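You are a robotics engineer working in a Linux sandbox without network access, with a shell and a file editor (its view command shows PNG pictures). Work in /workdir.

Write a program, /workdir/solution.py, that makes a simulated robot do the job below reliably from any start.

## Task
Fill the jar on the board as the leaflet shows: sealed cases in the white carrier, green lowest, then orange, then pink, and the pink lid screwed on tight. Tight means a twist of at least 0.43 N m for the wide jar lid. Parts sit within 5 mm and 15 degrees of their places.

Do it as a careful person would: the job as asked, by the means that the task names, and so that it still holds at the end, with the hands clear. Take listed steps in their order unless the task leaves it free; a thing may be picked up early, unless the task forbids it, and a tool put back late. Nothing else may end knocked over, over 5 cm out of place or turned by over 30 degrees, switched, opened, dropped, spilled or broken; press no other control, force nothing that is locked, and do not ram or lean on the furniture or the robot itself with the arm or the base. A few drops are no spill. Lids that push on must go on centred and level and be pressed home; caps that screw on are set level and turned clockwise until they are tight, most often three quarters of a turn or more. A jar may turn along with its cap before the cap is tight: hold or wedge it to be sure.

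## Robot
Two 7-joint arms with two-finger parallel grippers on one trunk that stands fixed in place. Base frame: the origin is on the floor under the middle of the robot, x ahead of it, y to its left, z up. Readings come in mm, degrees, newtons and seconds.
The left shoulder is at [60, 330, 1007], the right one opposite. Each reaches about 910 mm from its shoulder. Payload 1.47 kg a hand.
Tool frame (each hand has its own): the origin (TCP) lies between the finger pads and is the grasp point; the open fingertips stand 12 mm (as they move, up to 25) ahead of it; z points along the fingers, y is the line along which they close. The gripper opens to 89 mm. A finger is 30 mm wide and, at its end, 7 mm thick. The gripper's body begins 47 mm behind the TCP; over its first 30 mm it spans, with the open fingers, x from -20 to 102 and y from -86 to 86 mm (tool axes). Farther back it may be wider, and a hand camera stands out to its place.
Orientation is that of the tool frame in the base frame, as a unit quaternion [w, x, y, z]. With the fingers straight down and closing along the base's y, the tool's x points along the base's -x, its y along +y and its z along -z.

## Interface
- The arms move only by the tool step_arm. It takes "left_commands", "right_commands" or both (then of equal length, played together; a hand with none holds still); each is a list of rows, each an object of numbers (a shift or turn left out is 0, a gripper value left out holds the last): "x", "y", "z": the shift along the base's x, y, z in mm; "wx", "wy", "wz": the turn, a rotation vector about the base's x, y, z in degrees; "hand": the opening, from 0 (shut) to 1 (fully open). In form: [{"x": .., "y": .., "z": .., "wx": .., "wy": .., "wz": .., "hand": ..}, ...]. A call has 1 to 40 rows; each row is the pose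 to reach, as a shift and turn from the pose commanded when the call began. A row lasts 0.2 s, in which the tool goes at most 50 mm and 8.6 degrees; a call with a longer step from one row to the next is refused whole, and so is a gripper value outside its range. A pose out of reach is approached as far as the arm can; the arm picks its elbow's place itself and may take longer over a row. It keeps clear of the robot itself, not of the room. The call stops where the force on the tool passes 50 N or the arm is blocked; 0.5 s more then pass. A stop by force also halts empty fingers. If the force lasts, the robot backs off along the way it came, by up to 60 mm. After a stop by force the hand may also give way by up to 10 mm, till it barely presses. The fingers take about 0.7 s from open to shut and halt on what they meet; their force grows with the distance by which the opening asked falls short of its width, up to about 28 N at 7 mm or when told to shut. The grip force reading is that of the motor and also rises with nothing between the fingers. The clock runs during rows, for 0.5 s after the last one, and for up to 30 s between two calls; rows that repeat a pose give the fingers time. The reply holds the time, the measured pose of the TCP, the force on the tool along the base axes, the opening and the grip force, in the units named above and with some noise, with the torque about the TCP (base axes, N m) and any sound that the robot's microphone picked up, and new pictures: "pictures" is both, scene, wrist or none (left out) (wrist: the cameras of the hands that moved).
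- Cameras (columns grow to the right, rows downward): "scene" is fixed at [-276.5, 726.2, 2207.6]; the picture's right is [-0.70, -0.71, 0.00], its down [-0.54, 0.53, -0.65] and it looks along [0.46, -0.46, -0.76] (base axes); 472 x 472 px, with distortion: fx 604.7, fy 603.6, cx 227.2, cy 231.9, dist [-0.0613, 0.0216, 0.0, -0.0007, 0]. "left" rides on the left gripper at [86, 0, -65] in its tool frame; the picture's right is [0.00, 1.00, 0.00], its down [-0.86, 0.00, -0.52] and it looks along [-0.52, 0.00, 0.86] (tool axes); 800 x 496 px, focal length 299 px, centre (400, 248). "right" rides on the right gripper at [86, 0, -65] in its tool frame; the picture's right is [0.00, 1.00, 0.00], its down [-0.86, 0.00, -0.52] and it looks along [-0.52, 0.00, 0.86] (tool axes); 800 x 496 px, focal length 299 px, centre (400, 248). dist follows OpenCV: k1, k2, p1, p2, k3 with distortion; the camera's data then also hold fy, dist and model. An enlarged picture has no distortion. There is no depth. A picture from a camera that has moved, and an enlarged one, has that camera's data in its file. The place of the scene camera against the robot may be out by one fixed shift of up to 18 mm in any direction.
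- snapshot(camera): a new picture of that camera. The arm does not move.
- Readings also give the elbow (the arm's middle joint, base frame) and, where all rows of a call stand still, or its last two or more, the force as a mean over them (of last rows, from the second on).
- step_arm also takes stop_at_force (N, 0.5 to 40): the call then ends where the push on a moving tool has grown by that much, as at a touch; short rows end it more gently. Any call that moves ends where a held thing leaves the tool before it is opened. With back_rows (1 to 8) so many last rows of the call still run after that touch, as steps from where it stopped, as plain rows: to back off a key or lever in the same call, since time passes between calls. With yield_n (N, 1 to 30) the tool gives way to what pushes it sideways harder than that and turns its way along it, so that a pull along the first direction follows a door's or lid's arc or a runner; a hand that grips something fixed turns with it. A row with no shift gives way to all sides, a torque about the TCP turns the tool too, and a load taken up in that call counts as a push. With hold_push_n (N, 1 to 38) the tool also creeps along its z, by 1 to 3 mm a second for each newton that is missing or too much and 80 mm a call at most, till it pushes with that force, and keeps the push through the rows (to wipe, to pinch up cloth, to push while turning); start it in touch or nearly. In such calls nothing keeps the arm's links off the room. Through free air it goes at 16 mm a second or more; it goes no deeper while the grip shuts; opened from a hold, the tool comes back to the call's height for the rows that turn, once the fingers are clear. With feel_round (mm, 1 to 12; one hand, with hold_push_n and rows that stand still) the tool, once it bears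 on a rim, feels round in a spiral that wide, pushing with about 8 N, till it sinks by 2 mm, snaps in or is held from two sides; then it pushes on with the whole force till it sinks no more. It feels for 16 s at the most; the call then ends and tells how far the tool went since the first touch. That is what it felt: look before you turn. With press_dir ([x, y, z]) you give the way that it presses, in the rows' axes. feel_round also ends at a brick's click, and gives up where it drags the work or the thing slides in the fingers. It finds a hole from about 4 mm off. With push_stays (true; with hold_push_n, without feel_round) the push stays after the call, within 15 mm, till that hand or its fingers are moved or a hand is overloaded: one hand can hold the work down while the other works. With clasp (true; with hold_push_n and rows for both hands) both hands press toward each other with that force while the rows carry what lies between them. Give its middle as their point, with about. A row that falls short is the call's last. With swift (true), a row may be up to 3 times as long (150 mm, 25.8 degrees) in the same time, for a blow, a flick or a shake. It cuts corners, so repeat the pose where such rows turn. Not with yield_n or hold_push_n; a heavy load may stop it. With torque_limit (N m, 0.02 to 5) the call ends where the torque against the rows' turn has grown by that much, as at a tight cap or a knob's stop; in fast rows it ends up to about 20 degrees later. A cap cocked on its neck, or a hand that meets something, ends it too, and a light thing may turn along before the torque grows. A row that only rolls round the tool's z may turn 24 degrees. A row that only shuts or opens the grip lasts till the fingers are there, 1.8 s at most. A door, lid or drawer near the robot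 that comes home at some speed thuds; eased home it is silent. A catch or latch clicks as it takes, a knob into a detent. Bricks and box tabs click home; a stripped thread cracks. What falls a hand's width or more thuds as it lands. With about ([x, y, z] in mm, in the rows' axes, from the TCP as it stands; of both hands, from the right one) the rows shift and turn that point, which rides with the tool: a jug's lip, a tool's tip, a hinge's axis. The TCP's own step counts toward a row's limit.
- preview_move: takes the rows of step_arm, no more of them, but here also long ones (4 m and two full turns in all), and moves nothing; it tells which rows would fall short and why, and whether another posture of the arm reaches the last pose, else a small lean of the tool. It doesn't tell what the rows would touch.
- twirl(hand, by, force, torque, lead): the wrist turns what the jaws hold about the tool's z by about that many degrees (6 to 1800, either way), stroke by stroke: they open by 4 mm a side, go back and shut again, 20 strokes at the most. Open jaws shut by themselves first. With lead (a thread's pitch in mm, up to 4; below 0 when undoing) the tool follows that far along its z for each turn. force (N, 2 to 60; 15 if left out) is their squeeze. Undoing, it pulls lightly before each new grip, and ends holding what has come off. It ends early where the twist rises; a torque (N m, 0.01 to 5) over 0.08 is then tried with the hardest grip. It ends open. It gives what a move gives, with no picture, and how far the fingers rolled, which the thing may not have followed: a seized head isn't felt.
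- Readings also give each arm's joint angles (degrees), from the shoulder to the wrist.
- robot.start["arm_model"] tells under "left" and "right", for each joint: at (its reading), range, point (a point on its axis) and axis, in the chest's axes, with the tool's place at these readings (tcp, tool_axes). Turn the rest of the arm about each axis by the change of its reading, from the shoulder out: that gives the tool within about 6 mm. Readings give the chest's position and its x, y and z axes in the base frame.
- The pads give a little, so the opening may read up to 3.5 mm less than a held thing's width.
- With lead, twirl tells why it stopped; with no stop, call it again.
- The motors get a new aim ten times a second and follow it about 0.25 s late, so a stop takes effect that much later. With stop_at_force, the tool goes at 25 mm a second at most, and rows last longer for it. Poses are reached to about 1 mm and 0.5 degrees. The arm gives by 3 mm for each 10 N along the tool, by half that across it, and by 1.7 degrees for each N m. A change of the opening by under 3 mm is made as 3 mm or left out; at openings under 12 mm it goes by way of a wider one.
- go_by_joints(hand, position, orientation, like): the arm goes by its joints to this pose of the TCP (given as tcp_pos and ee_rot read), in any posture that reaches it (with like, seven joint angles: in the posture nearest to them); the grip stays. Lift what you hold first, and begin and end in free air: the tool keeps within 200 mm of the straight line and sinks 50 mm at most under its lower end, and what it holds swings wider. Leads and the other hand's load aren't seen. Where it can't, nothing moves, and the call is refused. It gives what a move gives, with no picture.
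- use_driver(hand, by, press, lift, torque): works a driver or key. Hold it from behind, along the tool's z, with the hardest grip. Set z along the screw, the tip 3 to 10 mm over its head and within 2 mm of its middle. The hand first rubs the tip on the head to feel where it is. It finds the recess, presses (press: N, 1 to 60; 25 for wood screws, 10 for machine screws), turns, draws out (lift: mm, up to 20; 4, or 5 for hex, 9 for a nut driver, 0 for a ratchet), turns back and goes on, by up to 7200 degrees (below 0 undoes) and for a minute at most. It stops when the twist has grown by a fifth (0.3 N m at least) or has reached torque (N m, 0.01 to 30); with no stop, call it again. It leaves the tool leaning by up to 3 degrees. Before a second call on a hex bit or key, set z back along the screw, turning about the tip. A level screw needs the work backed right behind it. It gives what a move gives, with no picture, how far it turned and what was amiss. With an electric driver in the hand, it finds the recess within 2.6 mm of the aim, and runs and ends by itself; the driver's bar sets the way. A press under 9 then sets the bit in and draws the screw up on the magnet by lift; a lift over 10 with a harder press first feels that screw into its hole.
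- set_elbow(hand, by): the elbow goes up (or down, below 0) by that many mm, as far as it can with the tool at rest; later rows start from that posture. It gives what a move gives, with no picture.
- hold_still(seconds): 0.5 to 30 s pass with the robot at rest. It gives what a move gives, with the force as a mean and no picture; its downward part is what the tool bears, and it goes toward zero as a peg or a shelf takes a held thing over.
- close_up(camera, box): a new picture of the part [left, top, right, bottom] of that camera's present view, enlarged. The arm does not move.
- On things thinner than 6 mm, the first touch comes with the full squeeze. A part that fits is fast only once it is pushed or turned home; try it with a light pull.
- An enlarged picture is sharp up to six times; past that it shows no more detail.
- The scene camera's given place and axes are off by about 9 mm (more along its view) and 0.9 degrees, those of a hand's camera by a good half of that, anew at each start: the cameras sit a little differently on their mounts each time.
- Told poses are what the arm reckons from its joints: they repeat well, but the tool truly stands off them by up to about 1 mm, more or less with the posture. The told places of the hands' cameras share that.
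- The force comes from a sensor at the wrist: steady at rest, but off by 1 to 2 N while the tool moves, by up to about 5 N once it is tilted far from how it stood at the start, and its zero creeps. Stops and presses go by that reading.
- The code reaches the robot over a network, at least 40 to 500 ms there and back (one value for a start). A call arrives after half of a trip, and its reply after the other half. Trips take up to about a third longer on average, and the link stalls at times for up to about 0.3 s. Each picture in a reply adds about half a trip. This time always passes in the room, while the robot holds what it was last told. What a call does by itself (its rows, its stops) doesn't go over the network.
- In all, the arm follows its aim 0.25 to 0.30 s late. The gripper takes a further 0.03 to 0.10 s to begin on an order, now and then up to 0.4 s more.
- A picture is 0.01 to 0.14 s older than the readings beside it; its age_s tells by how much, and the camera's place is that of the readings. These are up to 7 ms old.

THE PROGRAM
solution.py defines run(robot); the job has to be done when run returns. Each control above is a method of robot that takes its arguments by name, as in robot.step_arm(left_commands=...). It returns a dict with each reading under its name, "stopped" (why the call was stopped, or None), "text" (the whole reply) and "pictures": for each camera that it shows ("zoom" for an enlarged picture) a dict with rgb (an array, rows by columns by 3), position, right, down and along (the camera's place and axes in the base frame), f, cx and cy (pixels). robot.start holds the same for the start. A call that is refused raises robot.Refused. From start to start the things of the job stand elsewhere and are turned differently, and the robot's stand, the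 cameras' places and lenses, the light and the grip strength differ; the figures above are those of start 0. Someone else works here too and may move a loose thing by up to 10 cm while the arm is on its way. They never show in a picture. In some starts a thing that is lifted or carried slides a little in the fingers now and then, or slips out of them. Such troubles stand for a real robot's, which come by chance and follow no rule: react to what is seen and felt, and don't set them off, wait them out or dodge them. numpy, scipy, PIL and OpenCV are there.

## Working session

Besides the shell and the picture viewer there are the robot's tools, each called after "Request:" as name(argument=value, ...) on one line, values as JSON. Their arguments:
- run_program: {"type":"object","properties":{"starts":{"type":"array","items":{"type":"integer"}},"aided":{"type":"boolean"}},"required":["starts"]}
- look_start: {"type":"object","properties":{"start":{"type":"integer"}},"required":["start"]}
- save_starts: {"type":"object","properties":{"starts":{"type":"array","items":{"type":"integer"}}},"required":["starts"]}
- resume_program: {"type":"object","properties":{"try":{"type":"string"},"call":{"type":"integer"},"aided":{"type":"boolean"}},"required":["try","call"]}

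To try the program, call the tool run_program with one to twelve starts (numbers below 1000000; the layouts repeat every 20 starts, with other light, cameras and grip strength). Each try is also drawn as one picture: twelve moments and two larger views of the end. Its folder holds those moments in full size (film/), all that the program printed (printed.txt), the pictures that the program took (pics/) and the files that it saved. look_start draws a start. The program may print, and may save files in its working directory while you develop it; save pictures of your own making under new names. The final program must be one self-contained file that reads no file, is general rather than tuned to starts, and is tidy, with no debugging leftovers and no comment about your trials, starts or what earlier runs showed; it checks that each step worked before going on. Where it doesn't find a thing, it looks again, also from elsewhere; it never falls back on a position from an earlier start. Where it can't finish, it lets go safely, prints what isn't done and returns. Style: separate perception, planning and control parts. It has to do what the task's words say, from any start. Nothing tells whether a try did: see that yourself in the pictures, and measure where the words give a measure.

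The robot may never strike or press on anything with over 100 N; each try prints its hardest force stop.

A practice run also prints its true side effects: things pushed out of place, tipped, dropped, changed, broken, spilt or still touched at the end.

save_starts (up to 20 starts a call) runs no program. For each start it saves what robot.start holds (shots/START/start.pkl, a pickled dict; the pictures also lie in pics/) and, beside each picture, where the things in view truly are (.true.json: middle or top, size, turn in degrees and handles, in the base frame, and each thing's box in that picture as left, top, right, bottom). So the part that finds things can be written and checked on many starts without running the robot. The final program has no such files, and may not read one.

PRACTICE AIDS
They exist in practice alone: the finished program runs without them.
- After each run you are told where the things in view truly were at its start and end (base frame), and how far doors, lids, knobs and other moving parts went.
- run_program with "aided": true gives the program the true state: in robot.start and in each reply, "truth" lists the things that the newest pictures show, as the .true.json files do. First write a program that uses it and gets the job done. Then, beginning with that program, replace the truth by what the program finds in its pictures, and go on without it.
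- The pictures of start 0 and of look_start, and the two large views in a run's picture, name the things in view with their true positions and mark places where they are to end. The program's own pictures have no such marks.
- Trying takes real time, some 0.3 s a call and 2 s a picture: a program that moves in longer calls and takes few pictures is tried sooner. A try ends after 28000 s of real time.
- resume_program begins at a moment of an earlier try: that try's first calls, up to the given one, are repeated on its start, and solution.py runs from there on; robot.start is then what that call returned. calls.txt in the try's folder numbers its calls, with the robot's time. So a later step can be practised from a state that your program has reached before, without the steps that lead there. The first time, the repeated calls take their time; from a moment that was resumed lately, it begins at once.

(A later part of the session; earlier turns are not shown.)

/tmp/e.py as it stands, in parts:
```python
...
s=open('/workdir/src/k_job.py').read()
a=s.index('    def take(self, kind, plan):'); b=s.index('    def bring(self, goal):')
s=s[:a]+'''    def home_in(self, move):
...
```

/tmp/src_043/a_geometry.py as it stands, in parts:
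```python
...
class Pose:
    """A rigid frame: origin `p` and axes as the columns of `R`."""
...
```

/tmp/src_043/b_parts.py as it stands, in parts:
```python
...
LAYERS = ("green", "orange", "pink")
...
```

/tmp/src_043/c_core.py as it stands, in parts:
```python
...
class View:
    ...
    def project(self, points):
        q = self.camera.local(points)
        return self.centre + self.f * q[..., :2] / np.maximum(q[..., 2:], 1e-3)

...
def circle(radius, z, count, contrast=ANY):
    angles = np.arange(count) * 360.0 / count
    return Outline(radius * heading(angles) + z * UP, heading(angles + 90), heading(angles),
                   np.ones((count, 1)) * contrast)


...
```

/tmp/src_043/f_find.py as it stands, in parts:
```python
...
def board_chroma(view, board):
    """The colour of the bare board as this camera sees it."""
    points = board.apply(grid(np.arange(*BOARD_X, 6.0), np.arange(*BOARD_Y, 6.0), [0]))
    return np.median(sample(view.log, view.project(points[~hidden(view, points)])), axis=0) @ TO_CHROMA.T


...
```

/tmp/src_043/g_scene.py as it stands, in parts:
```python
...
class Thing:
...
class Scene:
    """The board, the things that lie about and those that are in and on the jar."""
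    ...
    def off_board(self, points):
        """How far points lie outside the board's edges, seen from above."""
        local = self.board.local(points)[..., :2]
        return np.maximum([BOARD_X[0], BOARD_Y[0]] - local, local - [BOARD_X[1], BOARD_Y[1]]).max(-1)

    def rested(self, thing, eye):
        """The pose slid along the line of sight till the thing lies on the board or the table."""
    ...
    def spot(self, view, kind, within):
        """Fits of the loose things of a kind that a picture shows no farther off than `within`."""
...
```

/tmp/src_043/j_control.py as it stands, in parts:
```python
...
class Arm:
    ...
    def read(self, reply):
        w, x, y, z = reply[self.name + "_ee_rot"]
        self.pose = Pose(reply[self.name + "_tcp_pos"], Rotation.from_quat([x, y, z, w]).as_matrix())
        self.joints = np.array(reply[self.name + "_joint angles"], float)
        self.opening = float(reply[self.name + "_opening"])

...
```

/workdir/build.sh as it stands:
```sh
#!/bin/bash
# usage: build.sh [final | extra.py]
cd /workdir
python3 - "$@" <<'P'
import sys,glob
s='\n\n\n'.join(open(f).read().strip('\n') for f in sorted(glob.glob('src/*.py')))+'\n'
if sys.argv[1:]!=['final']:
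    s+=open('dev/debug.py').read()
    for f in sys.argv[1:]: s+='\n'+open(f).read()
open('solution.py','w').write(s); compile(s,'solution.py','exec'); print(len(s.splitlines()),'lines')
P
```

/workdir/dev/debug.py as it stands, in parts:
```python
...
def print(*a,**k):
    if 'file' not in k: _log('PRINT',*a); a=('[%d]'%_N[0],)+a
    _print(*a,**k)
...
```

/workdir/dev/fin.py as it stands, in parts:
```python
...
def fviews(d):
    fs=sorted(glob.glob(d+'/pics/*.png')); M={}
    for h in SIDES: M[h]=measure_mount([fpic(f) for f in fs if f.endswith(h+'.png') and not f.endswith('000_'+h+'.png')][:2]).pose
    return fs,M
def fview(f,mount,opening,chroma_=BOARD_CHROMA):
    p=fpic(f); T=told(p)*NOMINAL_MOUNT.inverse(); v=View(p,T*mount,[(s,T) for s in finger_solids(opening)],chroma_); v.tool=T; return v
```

Request:
run_program(starts=[717,718,719,720,721,722,723,724,725,726,727,728], aided=false)

```text
start 717: the program ran to its end; ended at 538 s after 268 calls; force stops 0; side effects: none; picture: runs/043_start717/film.png
truly, at the start (base frame, mm): case carrier middle [355.0, 60.0, 805.0], turned -60.0 degrees; sealed case middle [523.0, 310.0, 770.0], turned -72.0 degrees; sealed case middle [373.0, 220.0, 770.0], turned 78.0 degrees; sealed case middle [491.0, -76.0, 770.0], turned 90.0 degrees; sealed case middle [560.0, 248.0, 770.0], turned -96.0 degrees; sealed case middle [438.0, 202.0, 770.0], turned 30.0 degrees; sealed case middle [280.0, -120.0, 765.0], turned -167.0 degrees; sealed case middle [379.0, 279.0, 770.0], turned -62.0 degrees; sealed case middle [314.0, -62.0, 770.0], turned 75.0 degrees; sealed case middle [453.0, 298.0, 770.0], turned 128.0 degrees; wide jar lid middle [475.0, -233.0, 780.0], turned 135.0 degrees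; jar lid middle [655.0, 2.0, 859.0], turned -160.0 degrees; wide jar middle [487.0, 60.0, 810.0], turned -90.0 degrees; jar leaflet middle [670.0, -275.0, 883.0], turned -90.0 degrees; jar board middle [427.0, 60.0, 759.0], turned -90.0 degrees; knobbed jar middle [655.0, 2.0, 800.0], turned -160.0 degrees
truly, at the end (base frame, mm): case carrier middle [488.0, 61.0, 809.0], turned -61.0 degrees; sealed case middle [501.0, 38.0, 778.0], turned 29.0 degrees; sealed case middle [460.0, 59.0, 778.0], turned -97.0 degrees; sealed case middle [502.0, 84.0, 778.0], turned 152.0 degrees; sealed case middle [462.0, 58.0, 796.0], turned -92.0 degrees; sealed case middle [501.0, 84.0, 796.0], turned 150.0 degrees; sealed case middle [502.0, 85.0, 813.0], turned 150.0 degrees; sealed case middle [502.0, 36.0, 813.0], turned 30.0 degrees; sealed case middle [462.0, 61.0, 813.0], turned -91.0 degrees; wide jar lid middle [487.0, 60.0, 867.0], turned -156.0 degrees
truly, parts that move: case lid turns from 0 (shut) to 170 (open) degrees: -0 at the start, -0 to -0 on the way, -0 at the end; case lid turns from 0 (shut) to 170 (open) degrees: -0 at the start, -0 to -0 on the way, -0 at the end; case lid turns from 0 (shut) to 170 (open) degrees: -0 at the start, -0 to -0 on the way, -0 at the end
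Done: the jar is filled and its lid is tight.

start 718: the program ran to its end; ended at 481 s after 251 calls; force stops 0; side effects: none; picture: runs/043_start718/film.png
truly, at the start (base frame, mm): case carrier middle [355.0, 60.0, 805.0], turned -60.0 degrees; sealed case middle [485.0, 319.0, 770.0], turned 122.0 degrees; sealed case middle [575.0, 237.0, 765.0], turned 19.0 degrees; sealed case middle [282.0, -72.0, 766.0], turned 25.0 degrees; sealed case middle [455.0, 185.0, 770.0], turned 126.0 degrees; sealed case middle [296.0, 275.0, 770.0], turned 15.0 degrees; sealed case middle [303.0, -213.0, 770.0], turned 133.0 degrees; sealed case middle [331.0, 351.0, 766.0], turned 33.0 degrees; sealed case middle [391.0, 240.0, 770.0], turned 59.0 degrees; sealed case middle [420.0, 336.0, 770.0], turned 162.0 degrees; wide jar lid middle [456.0, -163.0, 782.0], turned 162.0 degrees; wide jar middle [487.0, 60.0, 810.0], turned -90.0 degrees; case lid middle [603.0, 392.0, 769.0], turned to -0.0 degrees (shut 0.0, open 170.0); spare case middle [603.0, 392.0, 759.0], turned -96.0 degrees; jar board middle [427.0, 60.0, 759.0], turned -90.0 degrees; case lid middle [655.0, 385.0, 769.0], turned to -0.0 degrees (shut 0.0, open 170.0)
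truly, at the end (base frame, mm): case carrier middle [487.0, 58.0, 809.0], turned -62.0 degrees; sealed case middle [459.0, 59.0, 778.0], turned -88.0 degrees; sealed case middle [499.0, 34.0, 778.0], turned 27.0 degrees; sealed case middle [500.0, 80.0, 778.0], turned 149.0 degrees; sealed case middle [501.0, 80.0, 796.0], turned 149.0 degrees; sealed case middle [459.0, 58.0, 796.0], turned -94.0 degrees; sealed case middle [500.0, 33.0, 796.0], turned 29.0 degrees; sealed case middle [501.0, 80.0, 813.0], turned 148.0 degrees; sealed case middle [458.0, 59.0, 813.0], turned -91.0 degrees; sealed case middle [499.0, 34.0, 813.0], turned 28.0 degrees; wide jar lid middle [487.0, 60.0, 867.0], turned -131.0 degrees
truly, parts that move: case lid turns from 0 (shut) to 170 (open) degrees: -0 at the start, -0 to -0 on the way, -0 at the end; case lid turns from 0 (shut) to 170 (open) degrees: -0 at the start, -0 to -0 on the way, -0 at the end; case lid turns from 0 (shut) to 170 (open) degrees: -0 at the start, -0 to -0 on the way, -0 at the end; case lid turns from 0 (shut) to 170 (open) degrees: -0 at the start, -0 to -0 on the way, -0 at the end
Done: the jar is filled and its lid is tight.

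start 719: the program ran to its end; ended at 675 s after 356 calls; force stops 0; side effects: none; picture: runs/043_start719/film.png
truly, at the start (base frame, mm): case carrier middle [305.0, -90.0, 805.0], turned -60.0 degrees; sealed case middle [461.0, 21.0, 770.0], turned 119.0 degrees; sealed case middle [315.0, 82.0, 770.0], turned 84.0 degrees; sealed case middle [309.0, -211.0, 770.0], turned -82.0 degrees; sealed case middle [308.0, 156.0, 770.0], turned 136.0 degrees; sealed case middle [393.0, 27.0, 770.0], turned -45.0 degrees; sealed case middle [478.0, -228.0, 770.0], turned 12.0 degrees; sealed case middle [387.0, 162.0, 770.0], turned 123.0 degrees; sealed case middle [231.0, -202.0, 765.0], turned 90.0 degrees; sealed case middle [230.0, 123.0, 765.0], turned -3.0 degrees; wide jar lid middle [427.0, -357.0, 782.0], turned -10.0 degrees; jar leaflet middle [620.0, -425.0, 883.0], turned -90.0 degrees; jar lid middle [605.0, -148.0, 859.0], turned -160.0 degrees; wide jar middle [437.0, -90.0, 810.0], turned -90.0 degrees; jar board middle [377.0, -90.0, 759.0], turned -90.0 degrees; knobbed jar middle [605.0, -148.0, 800.0], turned -160.0 degrees
truly, at the end (base frame, mm): case carrier middle [440.0, -91.0, 809.0], turned -179.0 degrees; sealed case middle [453.0, -114.0, 778.0], turned 33.0 degrees; sealed case middle [451.0, -115.0, 796.0], turned 31.0 degrees; sealed case middle [455.0, -117.0, 813.0], turned 30.0 degrees; sealed case middle [414.0, -95.0, 813.0], turned -90.0 degrees; wide jar lid middle [437.0, -90.0, 867.0], turned 90.0 degrees
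truly, parts that move: case lid turns from 0 (shut) to 170 (open) degrees: -0 at the start, -0 to -0 on the way, -0 at the end; case lid turns from 0 (shut) to 170 (open) degrees: -0 at the start, -0 to -0 on the way, -0 at the end; case lid turns from 0 (shut) to 170 (open) degrees: -0 at the start, -0 to -0 on the way, -0 at the end; case lid turns from 0 (shut) to 170 (open) degrees: -0 at the start, -0 to -0 on the way, -0 at the end
Trouble: the green case is no longer where it was seen.
Done: the jar is filled and its lid is tight.

start 720: the program ran to its end; ended at 419 s after 234 calls; force stops 0; side effects: none; picture: runs/043_start720/film.png
truly, at the start (base frame, mm): case carrier middle [484.0, -2.0, 805.0], turned -87.0 degrees; sealed case middle [603.0, 265.0, 770.0], turned -7.0 degrees; sealed case middle [663.0, 281.0, 770.0], turned 120.0 degrees; sealed case middle [518.0, -104.0, 770.0], turned 33.0 degrees; sealed case middle [705.0, 121.0, 770.0], turned -103.0 degrees; sealed case middle [637.0, 127.0, 770.0], turned -7.0 degrees; sealed case middle [449.0, -244.0, 770.0], turned 116.0 degrees; sealed case middle [575.0, 147.0, 770.0], turned -35.0 degrees; sealed case middle [443.0, -156.0, 770.0], turned -166.0 degrees; sealed case middle [460.0, 271.0, 770.0], turned 12.0 degrees; wide jar lid middle [627.0, -230.0, 782.0], turned 69.0 degrees; jar board middle [577.0, 10.0, 759.0], turned -90.0 degrees; wide jar middle [637.0, 10.0, 810.0], turned -90.0 degrees; jar lid middle [805.0, -48.0, 859.0], turned -160.0 degrees
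truly, at the end (base frame, mm): case carrier middle [637.0, 11.0, 809.0], turned 179.0 degrees; sealed case middle [610.0, 13.0, 778.0], turned -92.0 degrees; sealed case middle [653.0, 36.0, 778.0], turned 148.0 degrees; sealed case middle [611.0, 12.0, 796.0], turned -93.0 degrees; sealed case middle [649.0, 34.0, 796.0], turned 145.0 degrees; sealed case middle [652.0, 35.0, 813.0], turned 147.0 degrees; sealed case middle [610.0, 13.0, 813.0], turned -89.0 degrees; sealed case middle [650.0, -13.0, 813.0], turned 29.0 degrees; wide jar lid middle [637.0, 10.0, 867.0], turned 137.0 degrees
truly, parts that move: case lid turns from 0 (shut) to 170 (open) degrees: -0 at the start, -0 to -0 on the way, -0 at the end; case lid turns from 0 (shut) to 170 (open) degrees: -0 at the start, -0 to -0 on the way, -0 at the end; case lid turns from 0 (shut) to 170 (open) degrees: -0 at the start, -0 to -0 on the way, -0 at the end; case lid turns from 0 (shut) to 170 (open) degrees: -0 at the start, -0 to -0 on the way, -0 at the end
Done: the jar is filled and its lid is tight.

start 721: the program ran to its end; ended at 459 s after 270 calls; force stops 0; side effects: none; picture: runs/043_start721/film.png
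truly, at the start (base frame, mm): case carrier middle [455.0, -40.0, 805.0], turned -60.0 degrees; sealed case middle [536.0, 83.0, 770.0], turned -18.0 degrees; sealed case middle [678.0, 139.0, 764.0], turned 89.0 degrees; sealed case middle [484.0, -239.0, 770.0], turned -163.0 degrees; sealed case middle [603.0, 219.0, 770.0], turned -123.0 degrees; sealed case middle [445.0, 198.0, 770.0], turned -145.0 degrees; sealed case middle [384.0, -243.0, 767.0], turned -71.0 degrees; sealed case middle [509.0, 191.0, 770.0], turned 110.0 degrees; sealed case middle [472.0, -169.0, 770.0], turned -30.0 degrees; sealed case middle [650.0, 57.0, 770.0], turned 81.0 degrees; wide jar lid middle [585.0, -225.0, 782.0], turned -90.0 degrees; wide jar middle [587.0, -40.0, 810.0], turned -90.0 degrees; jar board middle [527.0, -40.0, 759.0], turned -90.0 degrees; case lid middle [703.0, 292.0, 769.0], turned to -0.0 degrees (shut 0.0, open 170.0); spare case middle [703.0, 292.0, 759.0], turned -96.0 degrees; jar lid middle [755.0, -98.0, 859.0], turned -160.0 degrees
truly, at the end (base frame, mm): case carrier middle [587.0, -41.0, 809.0], turned 63.0 degrees; sealed case middle [600.0, -18.0, 778.0], turned 150.0 degrees; sealed case middle [560.0, -41.0, 778.0], turned -83.0 degrees; sealed case middle [604.0, -64.0, 778.0], turned 32.0 degrees; sealed case middle [604.0, -66.0, 796.0], turned 35.0 degrees; sealed case middle [562.0, -46.0, 796.0], turned -87.0 degrees; sealed case middle [600.0, -17.0, 796.0], turned 156.0 degrees; sealed case middle [601.0, -17.0, 813.0], turned 154.0 degrees; sealed case middle [604.0, -65.0, 813.0], turned 34.0 degrees; sealed case middle [561.0, -45.0, 813.0], turned -86.0 degrees; wide jar lid middle [587.0, -40.0, 867.0], turned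 -18.0 degrees
truly, parts that move: case lid turns from 0 (shut) to 170 (open) degrees: -0 at the start, -0 to -0 on the way, -0 at the end; case lid turns from 0 (shut) to 170 (open) degrees: -0 at the start, -0 to -0 on the way, -0 at the end; case lid turns from 0 (shut) to 170 (open) degrees: -0 at the start, -0 to -0 on the way, -0 at the end; case lid turns from 0 (shut) to 170 (open) degrees: -0 at the start, -0 to -0 on the way, -0 at the end
Done: the jar is filled and its lid is tight.

start 722: the program ran to its end; ended at 361 s after 165 calls; force stops 0; side effects: none; picture: runs/043_start722/film.png
truly, at the start (base frame, mm): case carrier middle [305.0, -40.0, 805.0], turned -60.0 degrees; sealed case middle [483.0, 63.0, 770.0], turned -178.0 degrees; sealed case middle [413.0, 238.0, 770.0], turned 17.0 degrees; sealed case middle [302.0, -174.0, 770.0], turned -80.0 degrees; sealed case middle [305.0, 120.0, 770.0], turned 88.0 degrees; sealed case middle [404.0, -151.0, 770.0], turned -37.0 degrees; sealed case middle [250.0, -270.0, 770.0], turned 55.0 degrees; sealed case middle [521.0, 141.0, 767.0], turned -69.0 degrees; sealed case middle [390.0, 74.0, 770.0], turned -93.0 degrees; sealed case middle [244.0, 232.0, 770.0], turned -176.0 degrees; wide jar lid middle [407.0, -303.0, 782.0], turned -87.0 degrees; jar lid middle [605.0, -98.0, 859.0], turned -160.0 degrees; wide jar middle [437.0, -40.0, 810.0], turned -90.0 degrees; jar leaflet middle [620.0, -375.0, 883.0], turned -90.0 degrees; knobbed jar middle [605.0, -98.0, 800.0], turned -160.0 degrees; jar board middle [377.0, -40.0, 759.0], turned -90.0 degrees
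truly, at the end (base frame, mm): case carrier middle [440.0, -40.0, 809.0], turned 60.0 degrees; sealed case middle [714.0, 70.0, 767.0], turned 52.0 degrees; sealed case middle [453.0, -15.0, 778.0], turned 150.0 degrees; sealed case middle [452.0, -62.0, 778.0], turned 30.0 degrees; sealed case middle [305.0, 120.0, 770.0], turned 88.0 degrees; sealed case middle [404.0, -151.0, 770.0], turned -37.0 degrees; sealed case middle [250.0, -270.0, 770.0], turned 55.0 degrees; sealed case middle [521.0, 141.0, 767.0], turned -69.0 degrees; sealed case middle [390.0, 74.0, 770.0], turned -93.0 degrees; sealed case middle [244.0, 232.0, 770.0], turned -176.0 degrees; wide jar lid middle [407.0, -303.0, 782.0], turned -87.0 degrees
truly, parts that move: case lid turns from 0 (shut) to 170 (open) degrees: -0 at the start, -0 to -0 on the way, -0 at the end; case lid turns from 0 (shut) to 170 (open) degrees: -0 at the start, -0 to -0 on the way, -0 at the end; case lid turns from 0 (shut) to 170 (open) degrees: -0 at the start, -0 to -0 on the way, -0 at the end; case lid turns from 0 (shut) to 170 (open) degrees: -0 at the start, -0 to -0 on the way, -0 at the end
Trouble: the green case slipped out of the fingers.
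Trouble: no green case was found.
Trouble: no green case was found.
Trouble: no green case was found.
Not done: 1 green case(s) not packed; 3 orange case(s) not packed; 3 pink case(s) not packed; the lid is not screwed on tight.

start 723: the program ran to its end; ended at 651 s after 366 calls; force stops 0; side effects: none; picture: runs/043_start723/film.png
truly, at the start (base frame, mm): case carrier middle [312.0, 87.0, 805.0], turned 89.0 degrees; sealed case middle [501.0, 232.0, 770.0], turned 52.0 degrees; sealed case middle [425.0, 241.0, 770.0], turned -141.0 degrees; sealed case middle [276.0, -55.0, 765.0], turned -79.0 degrees; sealed case middle [413.0, 172.0, 770.0], turned 108.0 degrees; sealed case middle [384.0, -14.0, 770.0], turned -46.0 degrees; sealed case middle [421.0, -88.0, 770.0], turned -178.0 degrees; sealed case middle [478.0, 353.0, 765.0], turned 109.0 degrees; sealed case middle [487.0, -94.0, 770.0], turned 163.0 degrees; sealed case middle [284.0, 194.0, 767.0], turned 125.0 degrees; wide jar lid middle [455.0, -231.0, 780.0], turned 97.0 degrees; jar lid middle [655.0, 2.0, 859.0], turned -160.0 degrees; wide jar middle [487.0, 60.0, 810.0], turned -90.0 degrees; jar leaflet middle [670.0, -275.0, 883.0], turned -90.0 degrees; jar board middle [427.0, 60.0, 759.0], turned -90.0 degrees; knobbed jar middle [655.0, 2.0, 800.0], turned -160.0 degrees
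truly, at the end (base frame, mm): case carrier middle [487.0, 59.0, 809.0], turned 59.0 degrees; sealed case middle [503.0, 83.0, 778.0], turned 148.0 degrees; sealed case middle [503.0, 84.0, 796.0], turned 149.0 degrees; sealed case middle [502.0, 82.0, 813.0], turned 150.0 degrees; wide jar lid middle [487.0, 60.0, 867.0], turned -132.0 degrees
truly, parts that move: case lid turns from 0 (shut) to 170 (open) degrees: -0 at the start, -0 to -0 on the way, -0 at the end; case lid turns from 0 (shut) to 170 (open) degrees: -0 at the start, -0 to -0 on the way, -0 at the end; case lid turns from 0 (shut) to 170 (open) degrees: -0 at the start, -0 to -0 on the way, -0 at the end; case lid turns from 0 (shut) to 170 (open) degrees: -0 at the start, -0 to -0 on the way, -0 at the end
Trouble: the green case is no longer where it was seen.
Done: the jar is filled and its lid is tight.

start 724: the program ran to its end; ended at 578 s after 327 calls; force stops 0; side effects: none; picture: runs/043_start724/film.png
truly, at the start (base frame, mm): case carrier middle [355.0, 10.0, 805.0], turned -60.0 degrees; sealed case middle [509.0, 283.0, 770.0], turned -47.0 degrees; sealed case middle [334.0, 245.0, 770.0], turned -110.0 degrees; sealed case middle [283.0, -188.0, 766.0], turned -34.0 degrees; sealed case middle [444.0, 238.0, 770.0], turned -63.0 degrees; sealed case middle [448.0, 155.0, 770.0], turned -158.0 degrees; sealed case middle [305.0, -265.0, 770.0], turned 141.0 degrees; sealed case middle [506.0, 182.0, 770.0], turned -96.0 degrees; sealed case middle [377.0, -243.0, 770.0], turned -113.0 degrees; sealed case middle [309.0, 188.0, 770.0], turned 94.0 degrees; wide jar lid middle [485.0, -175.0, 782.0], turned -90.0 degrees; wide jar middle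 [487.0, 10.0, 810.0], turned -90.0 degrees; jar board middle [427.0, 10.0, 759.0], turned -90.0 degrees; jar leaflet middle [670.0, -325.0, 883.0], turned -90.0 degrees; jar lid middle [655.0, -48.0, 859.0], turned -160.0 degrees; knobbed jar middle [655.0, -48.0, 800.0], turned -160.0 degrees
truly, at the end (base frame, mm): case carrier middle [488.0, 9.0, 809.0], turned 58.0 degrees; sealed case middle [462.0, 12.0, 778.0], turned -96.0 degrees; sealed case middle [502.0, -17.0, 778.0], turned 30.0 degrees; sealed case middle [503.0, 30.0, 778.0], turned 147.0 degrees; sealed case middle [505.0, 30.0, 796.0], turned 149.0 degrees; sealed case middle [502.0, -17.0, 796.0], turned 28.0 degrees; sealed case middle [463.0, 12.0, 796.0], turned -93.0 degrees; sealed case middle [462.0, 11.0, 813.0], turned -98.0 degrees; sealed case middle [504.0, 31.0, 813.0], turned 153.0 degrees; sealed case middle [502.0, -15.0, 813.0], turned 29.0 degrees; wide jar lid middle [487.0, 10.0, 867.0], turned 34.0 degrees
truly, parts that move: case lid turns from 0 (shut) to 170 (open) degrees: -0 at the start, -0 to -0 on the way, -0 at the end; case lid turns from 0 (shut) to 170 (open) degrees: -0 at the start, -0 to -0 on the way, -0 at the end; case lid turns from 0 (shut) to 170 (open) degrees: -0 at the start, -0 to -0 on the way, -0 at the end; case lid turns from 0 (shut) to 170 (open) degrees: -0 at the start, -0 to -0 on the way, -0 at the end
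Trouble: the green case is no longer where it was seen.
Done: the jar is filled and its lid is tight.

start 725: the program ran to its end; ended at 733 s after 415 calls; force stops 0; side effects: none; picture: runs/043_start725/film.png
truly, at the start (base frame, mm): case carrier middle [305.0, 60.0, 805.0], turned -60.0 degrees; sealed case middle [496.0, 310.0, 770.0], turned 92.0 degrees; sealed case middle [476.0, 174.0, 770.0], turned -82.0 degrees; sealed case middle [478.0, -43.0, 770.0], turned -89.0 degrees; sealed case middle [284.0, 215.0, 770.0], turned -141.0 degrees; sealed case middle [414.0, 215.0, 770.0], turned -5.0 degrees; sealed case middle [282.0, -201.0, 770.0], turned 58.0 degrees; sealed case middle [378.0, 339.0, 770.0], turned 78.0 degrees; sealed case middle [318.0, -100.0, 770.0], turned 66.0 degrees; sealed case middle [343.0, 192.0, 770.0], turned 0.0 degrees; wide jar lid middle [419.0, -226.0, 781.0], turned -116.0 degrees; wide jar middle [437.0, 60.0, 810.0], turned -90.0 degrees; jar board middle [377.0, 60.0, 759.0], turned -90.0 degrees; jar lid middle [605.0, 2.0, 859.0], turned -160.0 degrees; knobbed jar middle [605.0, 2.0, 800.0], turned -160.0 degrees; case lid middle [553.0, 392.0, 769.0], turned to -0.0 degrees (shut 0.0, open 170.0)
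truly, at the end (base frame, mm): case carrier middle [436.0, 61.0, 809.0], turned 62.0 degrees; sealed case middle [451.0, 37.0, 778.0], turned 32.0 degrees; sealed case middle [449.0, 38.0, 796.0], turned 32.0 degrees; wide jar lid middle [437.0, 60.0, 867.0], turned 11.0 degrees
truly, parts that move: case lid turns from 0 (shut) to 170 (open) degrees: -0 at the start, -0 to -0 on the way, -0 at the end; case lid turns from 0 (shut) to 170 (open) degrees: -0 at the start, -0 to -0 on the way, -0 at the end; case lid turns from 0 (shut) to 170 (open) degrees: -0 at the start, -0 to -0 on the way, -0 at the end; case lid turns from 0 (shut) to 170 (open) degrees: -0 at the start, -0 to -0 on the way, -0 at the end
Trouble: the green case is no longer where it was seen.
Done: the jar is filled and its lid is tight.

start 726: the program ran to its end; ended at 653 s after 321 calls; force stops 0; side effects: none; picture: runs/043_start726/film.png
truly, at the start (base frame, mm): case carrier middle [355.0, 10.0, 805.0], turned -60.0 degrees; sealed case middle [499.0, 302.0, 765.0], turned -90.0 degrees; sealed case middle [523.0, 110.0, 770.0], turned 36.0 degrees; sealed case middle [304.0, -170.0, 770.0], turned 15.0 degrees; sealed case middle [295.0, -115.0, 770.0], turned -175.0 degrees; sealed case middle [315.0, 192.0, 770.0], turned 104.0 degrees; sealed case middle [361.0, -266.0, 770.0], turned -4.0 degrees; sealed case middle [551.0, 261.0, 770.0], turned 1.0 degrees; sealed case middle [352.0, -100.0, 770.0], turned -98.0 degrees; sealed case middle [466.0, 109.0, 770.0], turned 176.0 degrees; wide jar lid middle [476.0, -195.0, 782.0], turned 82.0 degrees; wide jar middle [487.0, 10.0, 810.0], turned -90.0 degrees; jar board middle [427.0,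 10.0, 759.0], turned -90.0 degrees; jar lid middle [655.0, -48.0, 859.0], turned -160.0 degrees; knobbed jar middle [655.0, -48.0, 800.0], turned -160.0 degrees; case lid middle [744.0, -13.0, 784.0], turned to -0.0 degrees (shut 0.0, open 170.0)
truly, at the end (base frame, mm): case carrier middle [489.0, 11.0, 809.0], turned 61.0 degrees; sealed case middle [459.0, 10.0, 778.0], turned -85.0 degrees; sealed case middle [503.0, 35.0, 778.0], turned 150.0 degrees; sealed case middle [500.0, -13.0, 778.0], turned 34.0 degrees; sealed case middle [502.0, 36.0, 796.0], turned 152.0 degrees; sealed case middle [460.0, 10.0, 796.0], turned -88.0 degrees; sealed case middle [504.0, -10.0, 796.0], turned 32.0 degrees; sealed case middle [461.0, 10.0, 813.0], turned -88.0 degrees; sealed case middle [503.0, 37.0, 813.0], turned 151.0 degrees; sealed case middle [505.0, -12.0, 813.0], turned 33.0 degrees; wide jar lid middle [487.0, 11.0, 867.0], turned -149.0 degrees
truly, parts that move: case lid turns from 0 (shut) to 170 (open) degrees: -0 at the start, -0 to -0 on the way, -0 at the end; case lid turns from 0 (shut) to 170 (open) degrees: -0 at the start, -0 to -0 on the way, -0 at the end; case lid turns from 0 (shut) to 170 (open) degrees: -0 at the start, -0 to -0 on the way, -0 at the end; case lid turns from 0 (shut) to 170 (open) degrees: -0 at the start, -0 to -0 on the way, -0 at the end
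Trouble: the orange case slipped out of the fingers.
Trouble: the orange case is no longer where it was seen.
Done: the jar is filled and its lid is tight.

start 727: the program ran to its end; ended at 452 s after 241 calls; force stops 0; side effects: none; picture: runs/043_start727/film.png
truly, at the start (base frame, mm): case carrier middle [344.0, 89.0, 805.0], turned 83.0 degrees; sealed case middle [576.0, 218.0, 765.0], turned -165.0 degrees; sealed case middle [295.0, 248.0, 770.0], turned -175.0 degrees; sealed case middle [280.0, -133.0, 765.0], turned 176.0 degrees; sealed case middle [283.0, 187.0, 766.0], turned -118.0 degrees; sealed case middle [423.0, 207.0, 770.0], turned 65.0 degrees; sealed case middle [353.0, -206.0, 770.0], turned 9.0 degrees; sealed case middle [433.0, 337.0, 770.0], turned 27.0 degrees; sealed case middle [352.0, -50.0, 770.0], turned -98.0 degrees; sealed case middle [352.0, 295.0, 770.0], turned -113.0 degrees; wide jar lid middle [446.0, -174.0, 782.0], turned -1.0 degrees; jar leaflet middle [670.0, -275.0, 883.0], turned -90.0 degrees; jar lid middle [655.0, 2.0, 859.0], turned -160.0 degrees; wide jar middle [487.0, 60.0, 810.0], turned -90.0 degrees; jar board middle [427.0, 60.0, 759.0], turned -90.0 degrees; knobbed jar middle [655.0, 2.0, 800.0], turned -160.0 degrees
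truly, at the end (base frame, mm): case carrier middle [487.0, 60.0, 809.0], turned 62.0 degrees; sealed case middle [460.0, 61.0, 778.0], turned -89.0 degrees; sealed case middle [501.0, 37.0, 778.0], turned 31.0 degrees; sealed case middle [459.0, 58.0, 796.0], turned -89.0 degrees; sealed case middle [503.0, 37.0, 796.0], turned 27.0 degrees; sealed case middle [502.0, 38.0, 813.0], turned 32.0 degrees; sealed case middle [461.0, 60.0, 813.0], turned -88.0 degrees; wide jar lid middle [487.0, 60.0, 867.0], turned 99.0 degrees
truly, parts that move: case lid turns from 0 (shut) to 170 (open) degrees: -0 at the start, -0 to -0 on the way, -0 at the end; case lid turns from 0 (shut) to 170 (open) degrees: -0 at the start, -0 to -0 on the way, -0 at the end; case lid turns from 0 (shut) to 170 (open) degrees: -0 at the start, -0 to -0 on the way, -0 at the end; case lid turns from 0 (shut) to 170 (open) degrees: -0 at the start, -0 to -0 on the way, -0 at the end
Done: the jar is filled and its lid is tight.

start 728: the program ran to its end; ended at 462 s after 256 calls; force stops 0; side effects: none; picture: runs/043_start728/film.png
truly, at the start (base frame, mm): case carrier middle [266.0, -9.0, 805.0], turned -5.0 degrees; sealed case middle [229.0, 153.0, 765.0], turned 177.0 degrees; sealed case middle [355.0, 163.0, 770.0], turned 99.0 degrees; sealed case middle [268.0, -136.0, 770.0], turned 77.0 degrees; sealed case middle [330.0, 259.0, 770.0], turned 129.0 degrees; sealed case middle [430.0, 173.0, 770.0], turned -156.0 degrees; sealed case middle [302.0, -230.0, 770.0], turned -93.0 degrees; sealed case middle [457.0, 266.0, 770.0], turned -38.0 degrees; sealed case middle [247.0, -254.0, 770.0], turned 120.0 degrees; sealed case middle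 [524.0, 201.0, 766.0], turned -42.0 degrees; wide jar lid middle [420.0, -203.0, 782.0], turned -19.0 degrees; wide jar middle [437.0, 10.0, 810.0], turned -90.0 degrees; jar lid middle [605.0, -48.0, 859.0], turned -160.0 degrees; jar board middle [377.0, 10.0, 759.0], turned -90.0 degrees; knobbed jar middle [605.0, -48.0, 800.0], turned -160.0 degrees; case lid middle [553.0, 342.0, 769.0], turned to -0.0 degrees (shut 0.0, open 170.0)
truly, at the end (base frame, mm): case carrier middle [434.0, 10.0, 809.0], turned -59.0 degrees; sealed case middle [447.0, 33.0, 778.0], turned 149.0 degrees; sealed case middle [408.0, 12.0, 778.0], turned -91.0 degrees; sealed case middle [447.0, -14.0, 778.0], turned 31.0 degrees; sealed case middle [408.0, 7.0, 796.0], turned -89.0 degrees; sealed case middle [406.0, 9.0, 813.0], turned -90.0 degrees; sealed case middle [447.0, -14.0, 813.0], turned 30.0 degrees; wide jar lid middle [436.0, 10.0, 867.0], turned 81.0 degrees
truly, parts that move: case lid turns from 0 (shut) to 170 (open) degrees: -0 at the start, -0 to -0 on the way, -0 at the end; case lid turns from 0 (shut) to 170 (open) degrees: -0 at the start, -0 to -0 on the way, -0 at the end; case lid turns from 0 (shut) to 170 (open) degrees: -0 at the start, -0 to -0 on the way, -0 at the end; case lid turns from 0 (shut) to 170 (open) degrees: -0 at the start, -0 to -0 on the way, -0 at the end
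Done: the jar is filled and its lid is tight.
```

View /workdir/runs/043_start722/film.png

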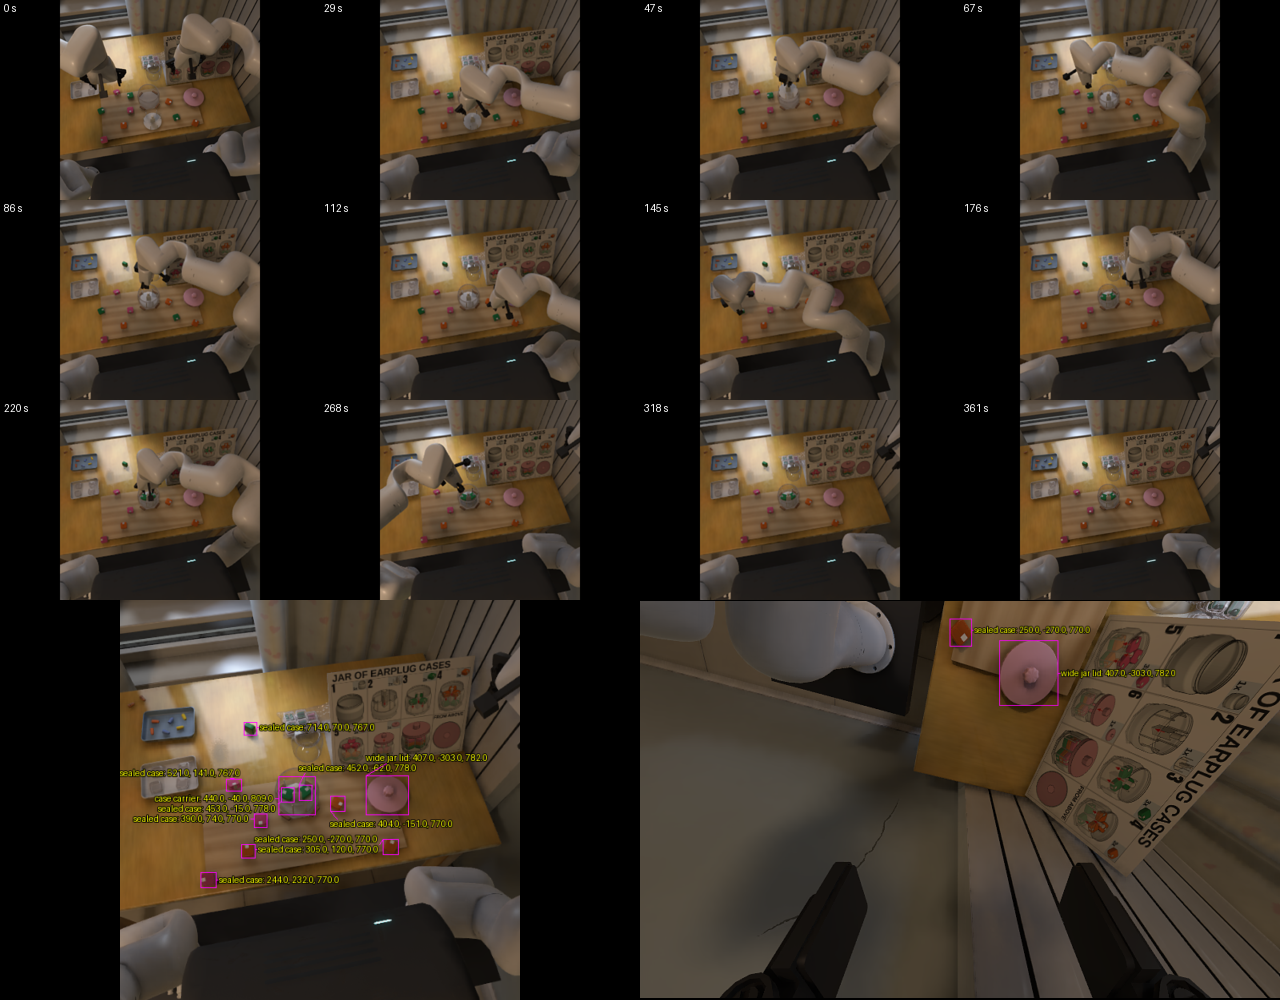

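```bash
cd /workdir; cat dev/fin.py; sed -n '60,170p' runs/043_start722/calls.txt | tr '\n' ';' | cut -c1-3000; ls runs/043_start722/pics | grep png | tail -40 | tr '\n' ' '
```

```text
exec(open('/workdir/dev/lib.py').read())
def fpic(f):
    p=json.load(open(f[:-4]+'.json')); p['rgb']=np.array(Image.open(f).convert('RGB')); return p
def fviews(d):
    fs=sorted(glob.glob(d+'/pics/*.png')); M={}
    for h in SIDES: M[h]=measure_mount([fpic(f) for f in fs if f.endswith(h+'.png') and not f.endswith('000_'+h+'.png')][:2]).pose
    return fs,M
def fview(f,mount,opening,chroma_=BOARD_CHROMA):
    p=fpic(f); T=told(p)*NOMINAL_MOUNT.inverse(); v=View(p,T*mount,[(s,T) for s in finger_solids(opening)],chroma_); v.tool=T; return v
60 117.0 s preview_move;61 118.4 s step_arm;62 118.5 s close_up;63 119.5 s step_arm;64 120.9 s step_arm;65 121.9 s step_arm;66 123.8 s step_arm;67 129.6 s go_by_joints;68 129.7 s close_up;69 131.2 s step_arm;70 134.4 s step_arm;71 135.4 s step_arm;72 137.0 s step_arm;73 137.1 s close_up;74 140.2 s go_by_joints;75 141.2 s step_arm;76 141.2 s snapshot;77 142.8 s close_up;78 143.6 s preview_move;79 145.2 s step_arm;80 145.3 s close_up;81 146.2 s step_arm;82 147.6 s step_arm;83 148.6 s step_arm;84 150.4 s step_arm;85 154.3 s go_by_joints;86 154.4 s close_up;87 155.8 s step_arm;88 158.8 s step_arm;89 159.8 s step_arm;90 161.4 s step_arm;91 161.5 s close_up;92 165.4 s go_by_joints;93 168.0 s go_by_joints;94 168.1 s snapshot;95 173.8 s go_by_joints;96 176.3 s go_by_joints;97 177.5 s step_arm;98 177.6 s snapshot;99 183.3 s go_by_joints;100 183.3 s snapshot;101 186.4 s go_by_joints;102 188.2 s go_by_joints;103 188.3 s snapshot;104 192.8 s go_by_joints;105 192.8 s snapshot;106 199.1 s go_by_joints;107 201.8 s go_by_joints;108 201.9 s snapshot;109 208.2 s go_by_joints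;110 209.4 s step_arm;111 209.5 s close_up;112 219.6 s go_by_joints;113 219.6 s close_up;114 222.3 s go_by_joints;115 222.4 s close_up;116 225.0 s go_by_joints;117 225.1 s close_up;118 227.8 s go_by_joints;119 227.9 s close_up;120 240.3 s go_by_joints;121 242.1 s go_by_joints;122 242.2 s snapshot;123 249.6 s go_by_joints;124 252.1 s go_by_joints;125 254.3 s step_arm;126 254.4 s snapshot;127 258.8 s go_by_joints;128 258.9 s snapshot;129 261.9 s go_by_joints;130 263.8 s go_by_joints;131 263.8 s snapshot;132 268.2 s go_by_joints;133 268.3 s snapshot;134 273.8 s go_by_joints;135 276.6 s go_by_joints;136 276.6 s snapshot;137 283.8 s go_by_joints;138 285.0 s step_arm;139 285.1 s close_up;140 292.1 s go_by_joints;141 292.1 s close_up;142 294.9 s go_by_joints;143 295.0 s close_up;144 297.7 s go_by_joints;145 297.8 s close_up;146 300.5 s go_by_joints;147 300.6 s close_up;148 317.9 s go_by_joints;149 319.7 s go_by_joints;150 319.8 s snapshot;151 324.5 s go_by_joints;152 326.2 s go_by_joints;153 327.4 s step_arm;154 327.4 s snapshot;155 331.8 s go_by_joints;156 331.8 s snapshot;157 335.1 s go_by_joints;158 337.1 s go_by_joints;159 337.2 s snapshot;160 343.3 s go_by_joints;161 343.4 s snapshot;162 352.3 s go_by_joints;163 355.0 s go_by_joints;164 355.1 s snapshot;165 361.3 s go_by_joints;
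067_zoom.png 069_zoom.png 073_right.png 074_zoom.png 078_zoom.png 085_zoom.png 091_zoom.png 094_right.png 095_zoom.png 099_zoom.png 106_zoom.png 111_zoom.png 115_left.png 120_right.png 122_right.png 126_left.png 128_left.png 132_right.png 135_zoom.png 138_zoom.png 140_zoom.png 142_zoom.png 144_zoom.png 148_left.png 153_right.png 155_right.png 158_left.png 161_left.png 164_right.png 168_zoom.png 170_zoom.png 172_zoom.png 174_zoom.png 177_zoom.png 181_left.png 185_right.png 187_right.png 191_left.png 193_left.png 197_right.png 
```

```bash
cd /workdir; ./build.sh >/dev/null; cat > /tmp/w722.py <<'E'
exec(open('/workdir/dev/fin.py').read())
np.set_printoptions(precision=0)
d='/workdir/runs/043_start722'
fs,M=fviews(d); s=Scene(); s.board=Pose([437,-40,761.]); s.margin=400
ims=[]
for n in ('115_left','120_right','122_right','126_left','128_left','132_right'):
    h=n.split('_')[1]; v=fview(f'{d}/pics/{n}.png',M[h],88.8); v.board_chroma=board_chroma(v,s.board)
    for k in LAYERS:
        for f in Scene.spot(s,v,k,np.inf):
            t=s.rested(Thing(k,f.pose),v.camera.p)
            if s.off_board(t.p)>30: print(n,k,'%.2f'%f.support,t.p,'tilt %.0f'%t.tilt)
    im=v.rgb.copy(); cv2.circle(im,tuple(v.project(np.array([714,70,767.])).astype(int).tolist()),25,(255,0,0),1); ims.append(im)
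Image.fromarray(np.vstack([np.hstack(ims[i:i+2]) for i in (0,2,4)])).save('/tmp/a.png')
E
python3 /tmp/w722.py; ./build.sh final
```

```text
115_left green 0.22 [713.  69. 768.] tilt 90
126_left green 0.26 [713.  69. 768.] tilt 90
128_left green 0.23 [714.  69. 769.] tilt 90
2341 linesTraceback (most recent call last):
    typemode, rawmode, color_modes = _fromarray_typemap[typekey]
                                     ~~~~~~~~~~~~~~~~~~^^^^^^^^^
KeyError: ((1, 1, 3), '<f4')

The above exception was the direct cause of the following exception:

Traceback (most recent call last):
  File "/tmp/w722.py", line 13, in <module>
    Image.fromarray(np.vstack([np.hstack(ims[i:i+2]) for i in (0,2,4)])).save('/tmp/a.png')
    ~~~~~~~~~~~~~~~^^^^^^^^^^^^^^^^^^^^^^^^^^^^^^^^^^^^^^^^^^^^^^^^^^^^^
TypeError: Cannot handle this data type: (1, 1, 3), <f4
```

View /tmp/a.png

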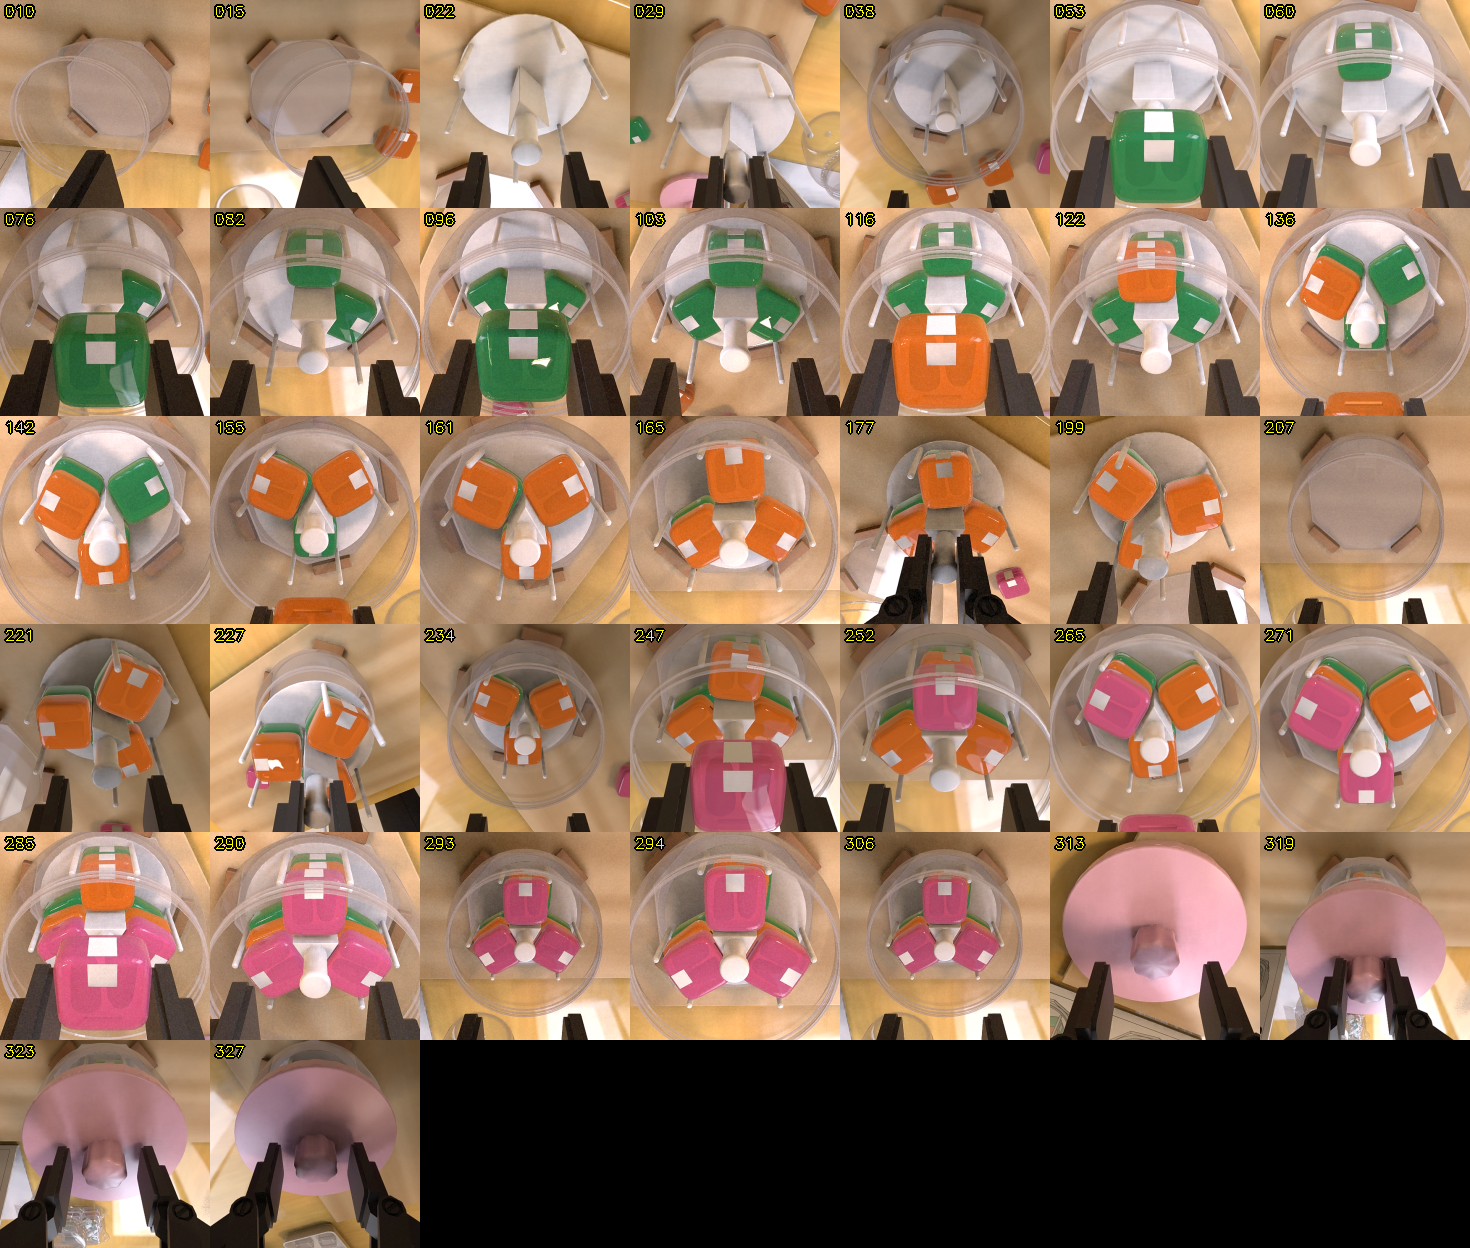

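```bash
cd /workdir; ./build.sh >/dev/null; sed -i "s/im=v.rgb.copy();/im=np.array(Image.open(f'{d}\/pics\/{n}.png').convert('RGB'));/" /tmp/w722.py; python3 /tmp/w722.py; ./build.sh final
```

```text
115_left green 0.22 [713.  69. 768.] tilt 90
126_left green 0.26 [713.  69. 768.] tilt 90
128_left green 0.23 [714.  69. 769.] tilt 90
2341 lines
```

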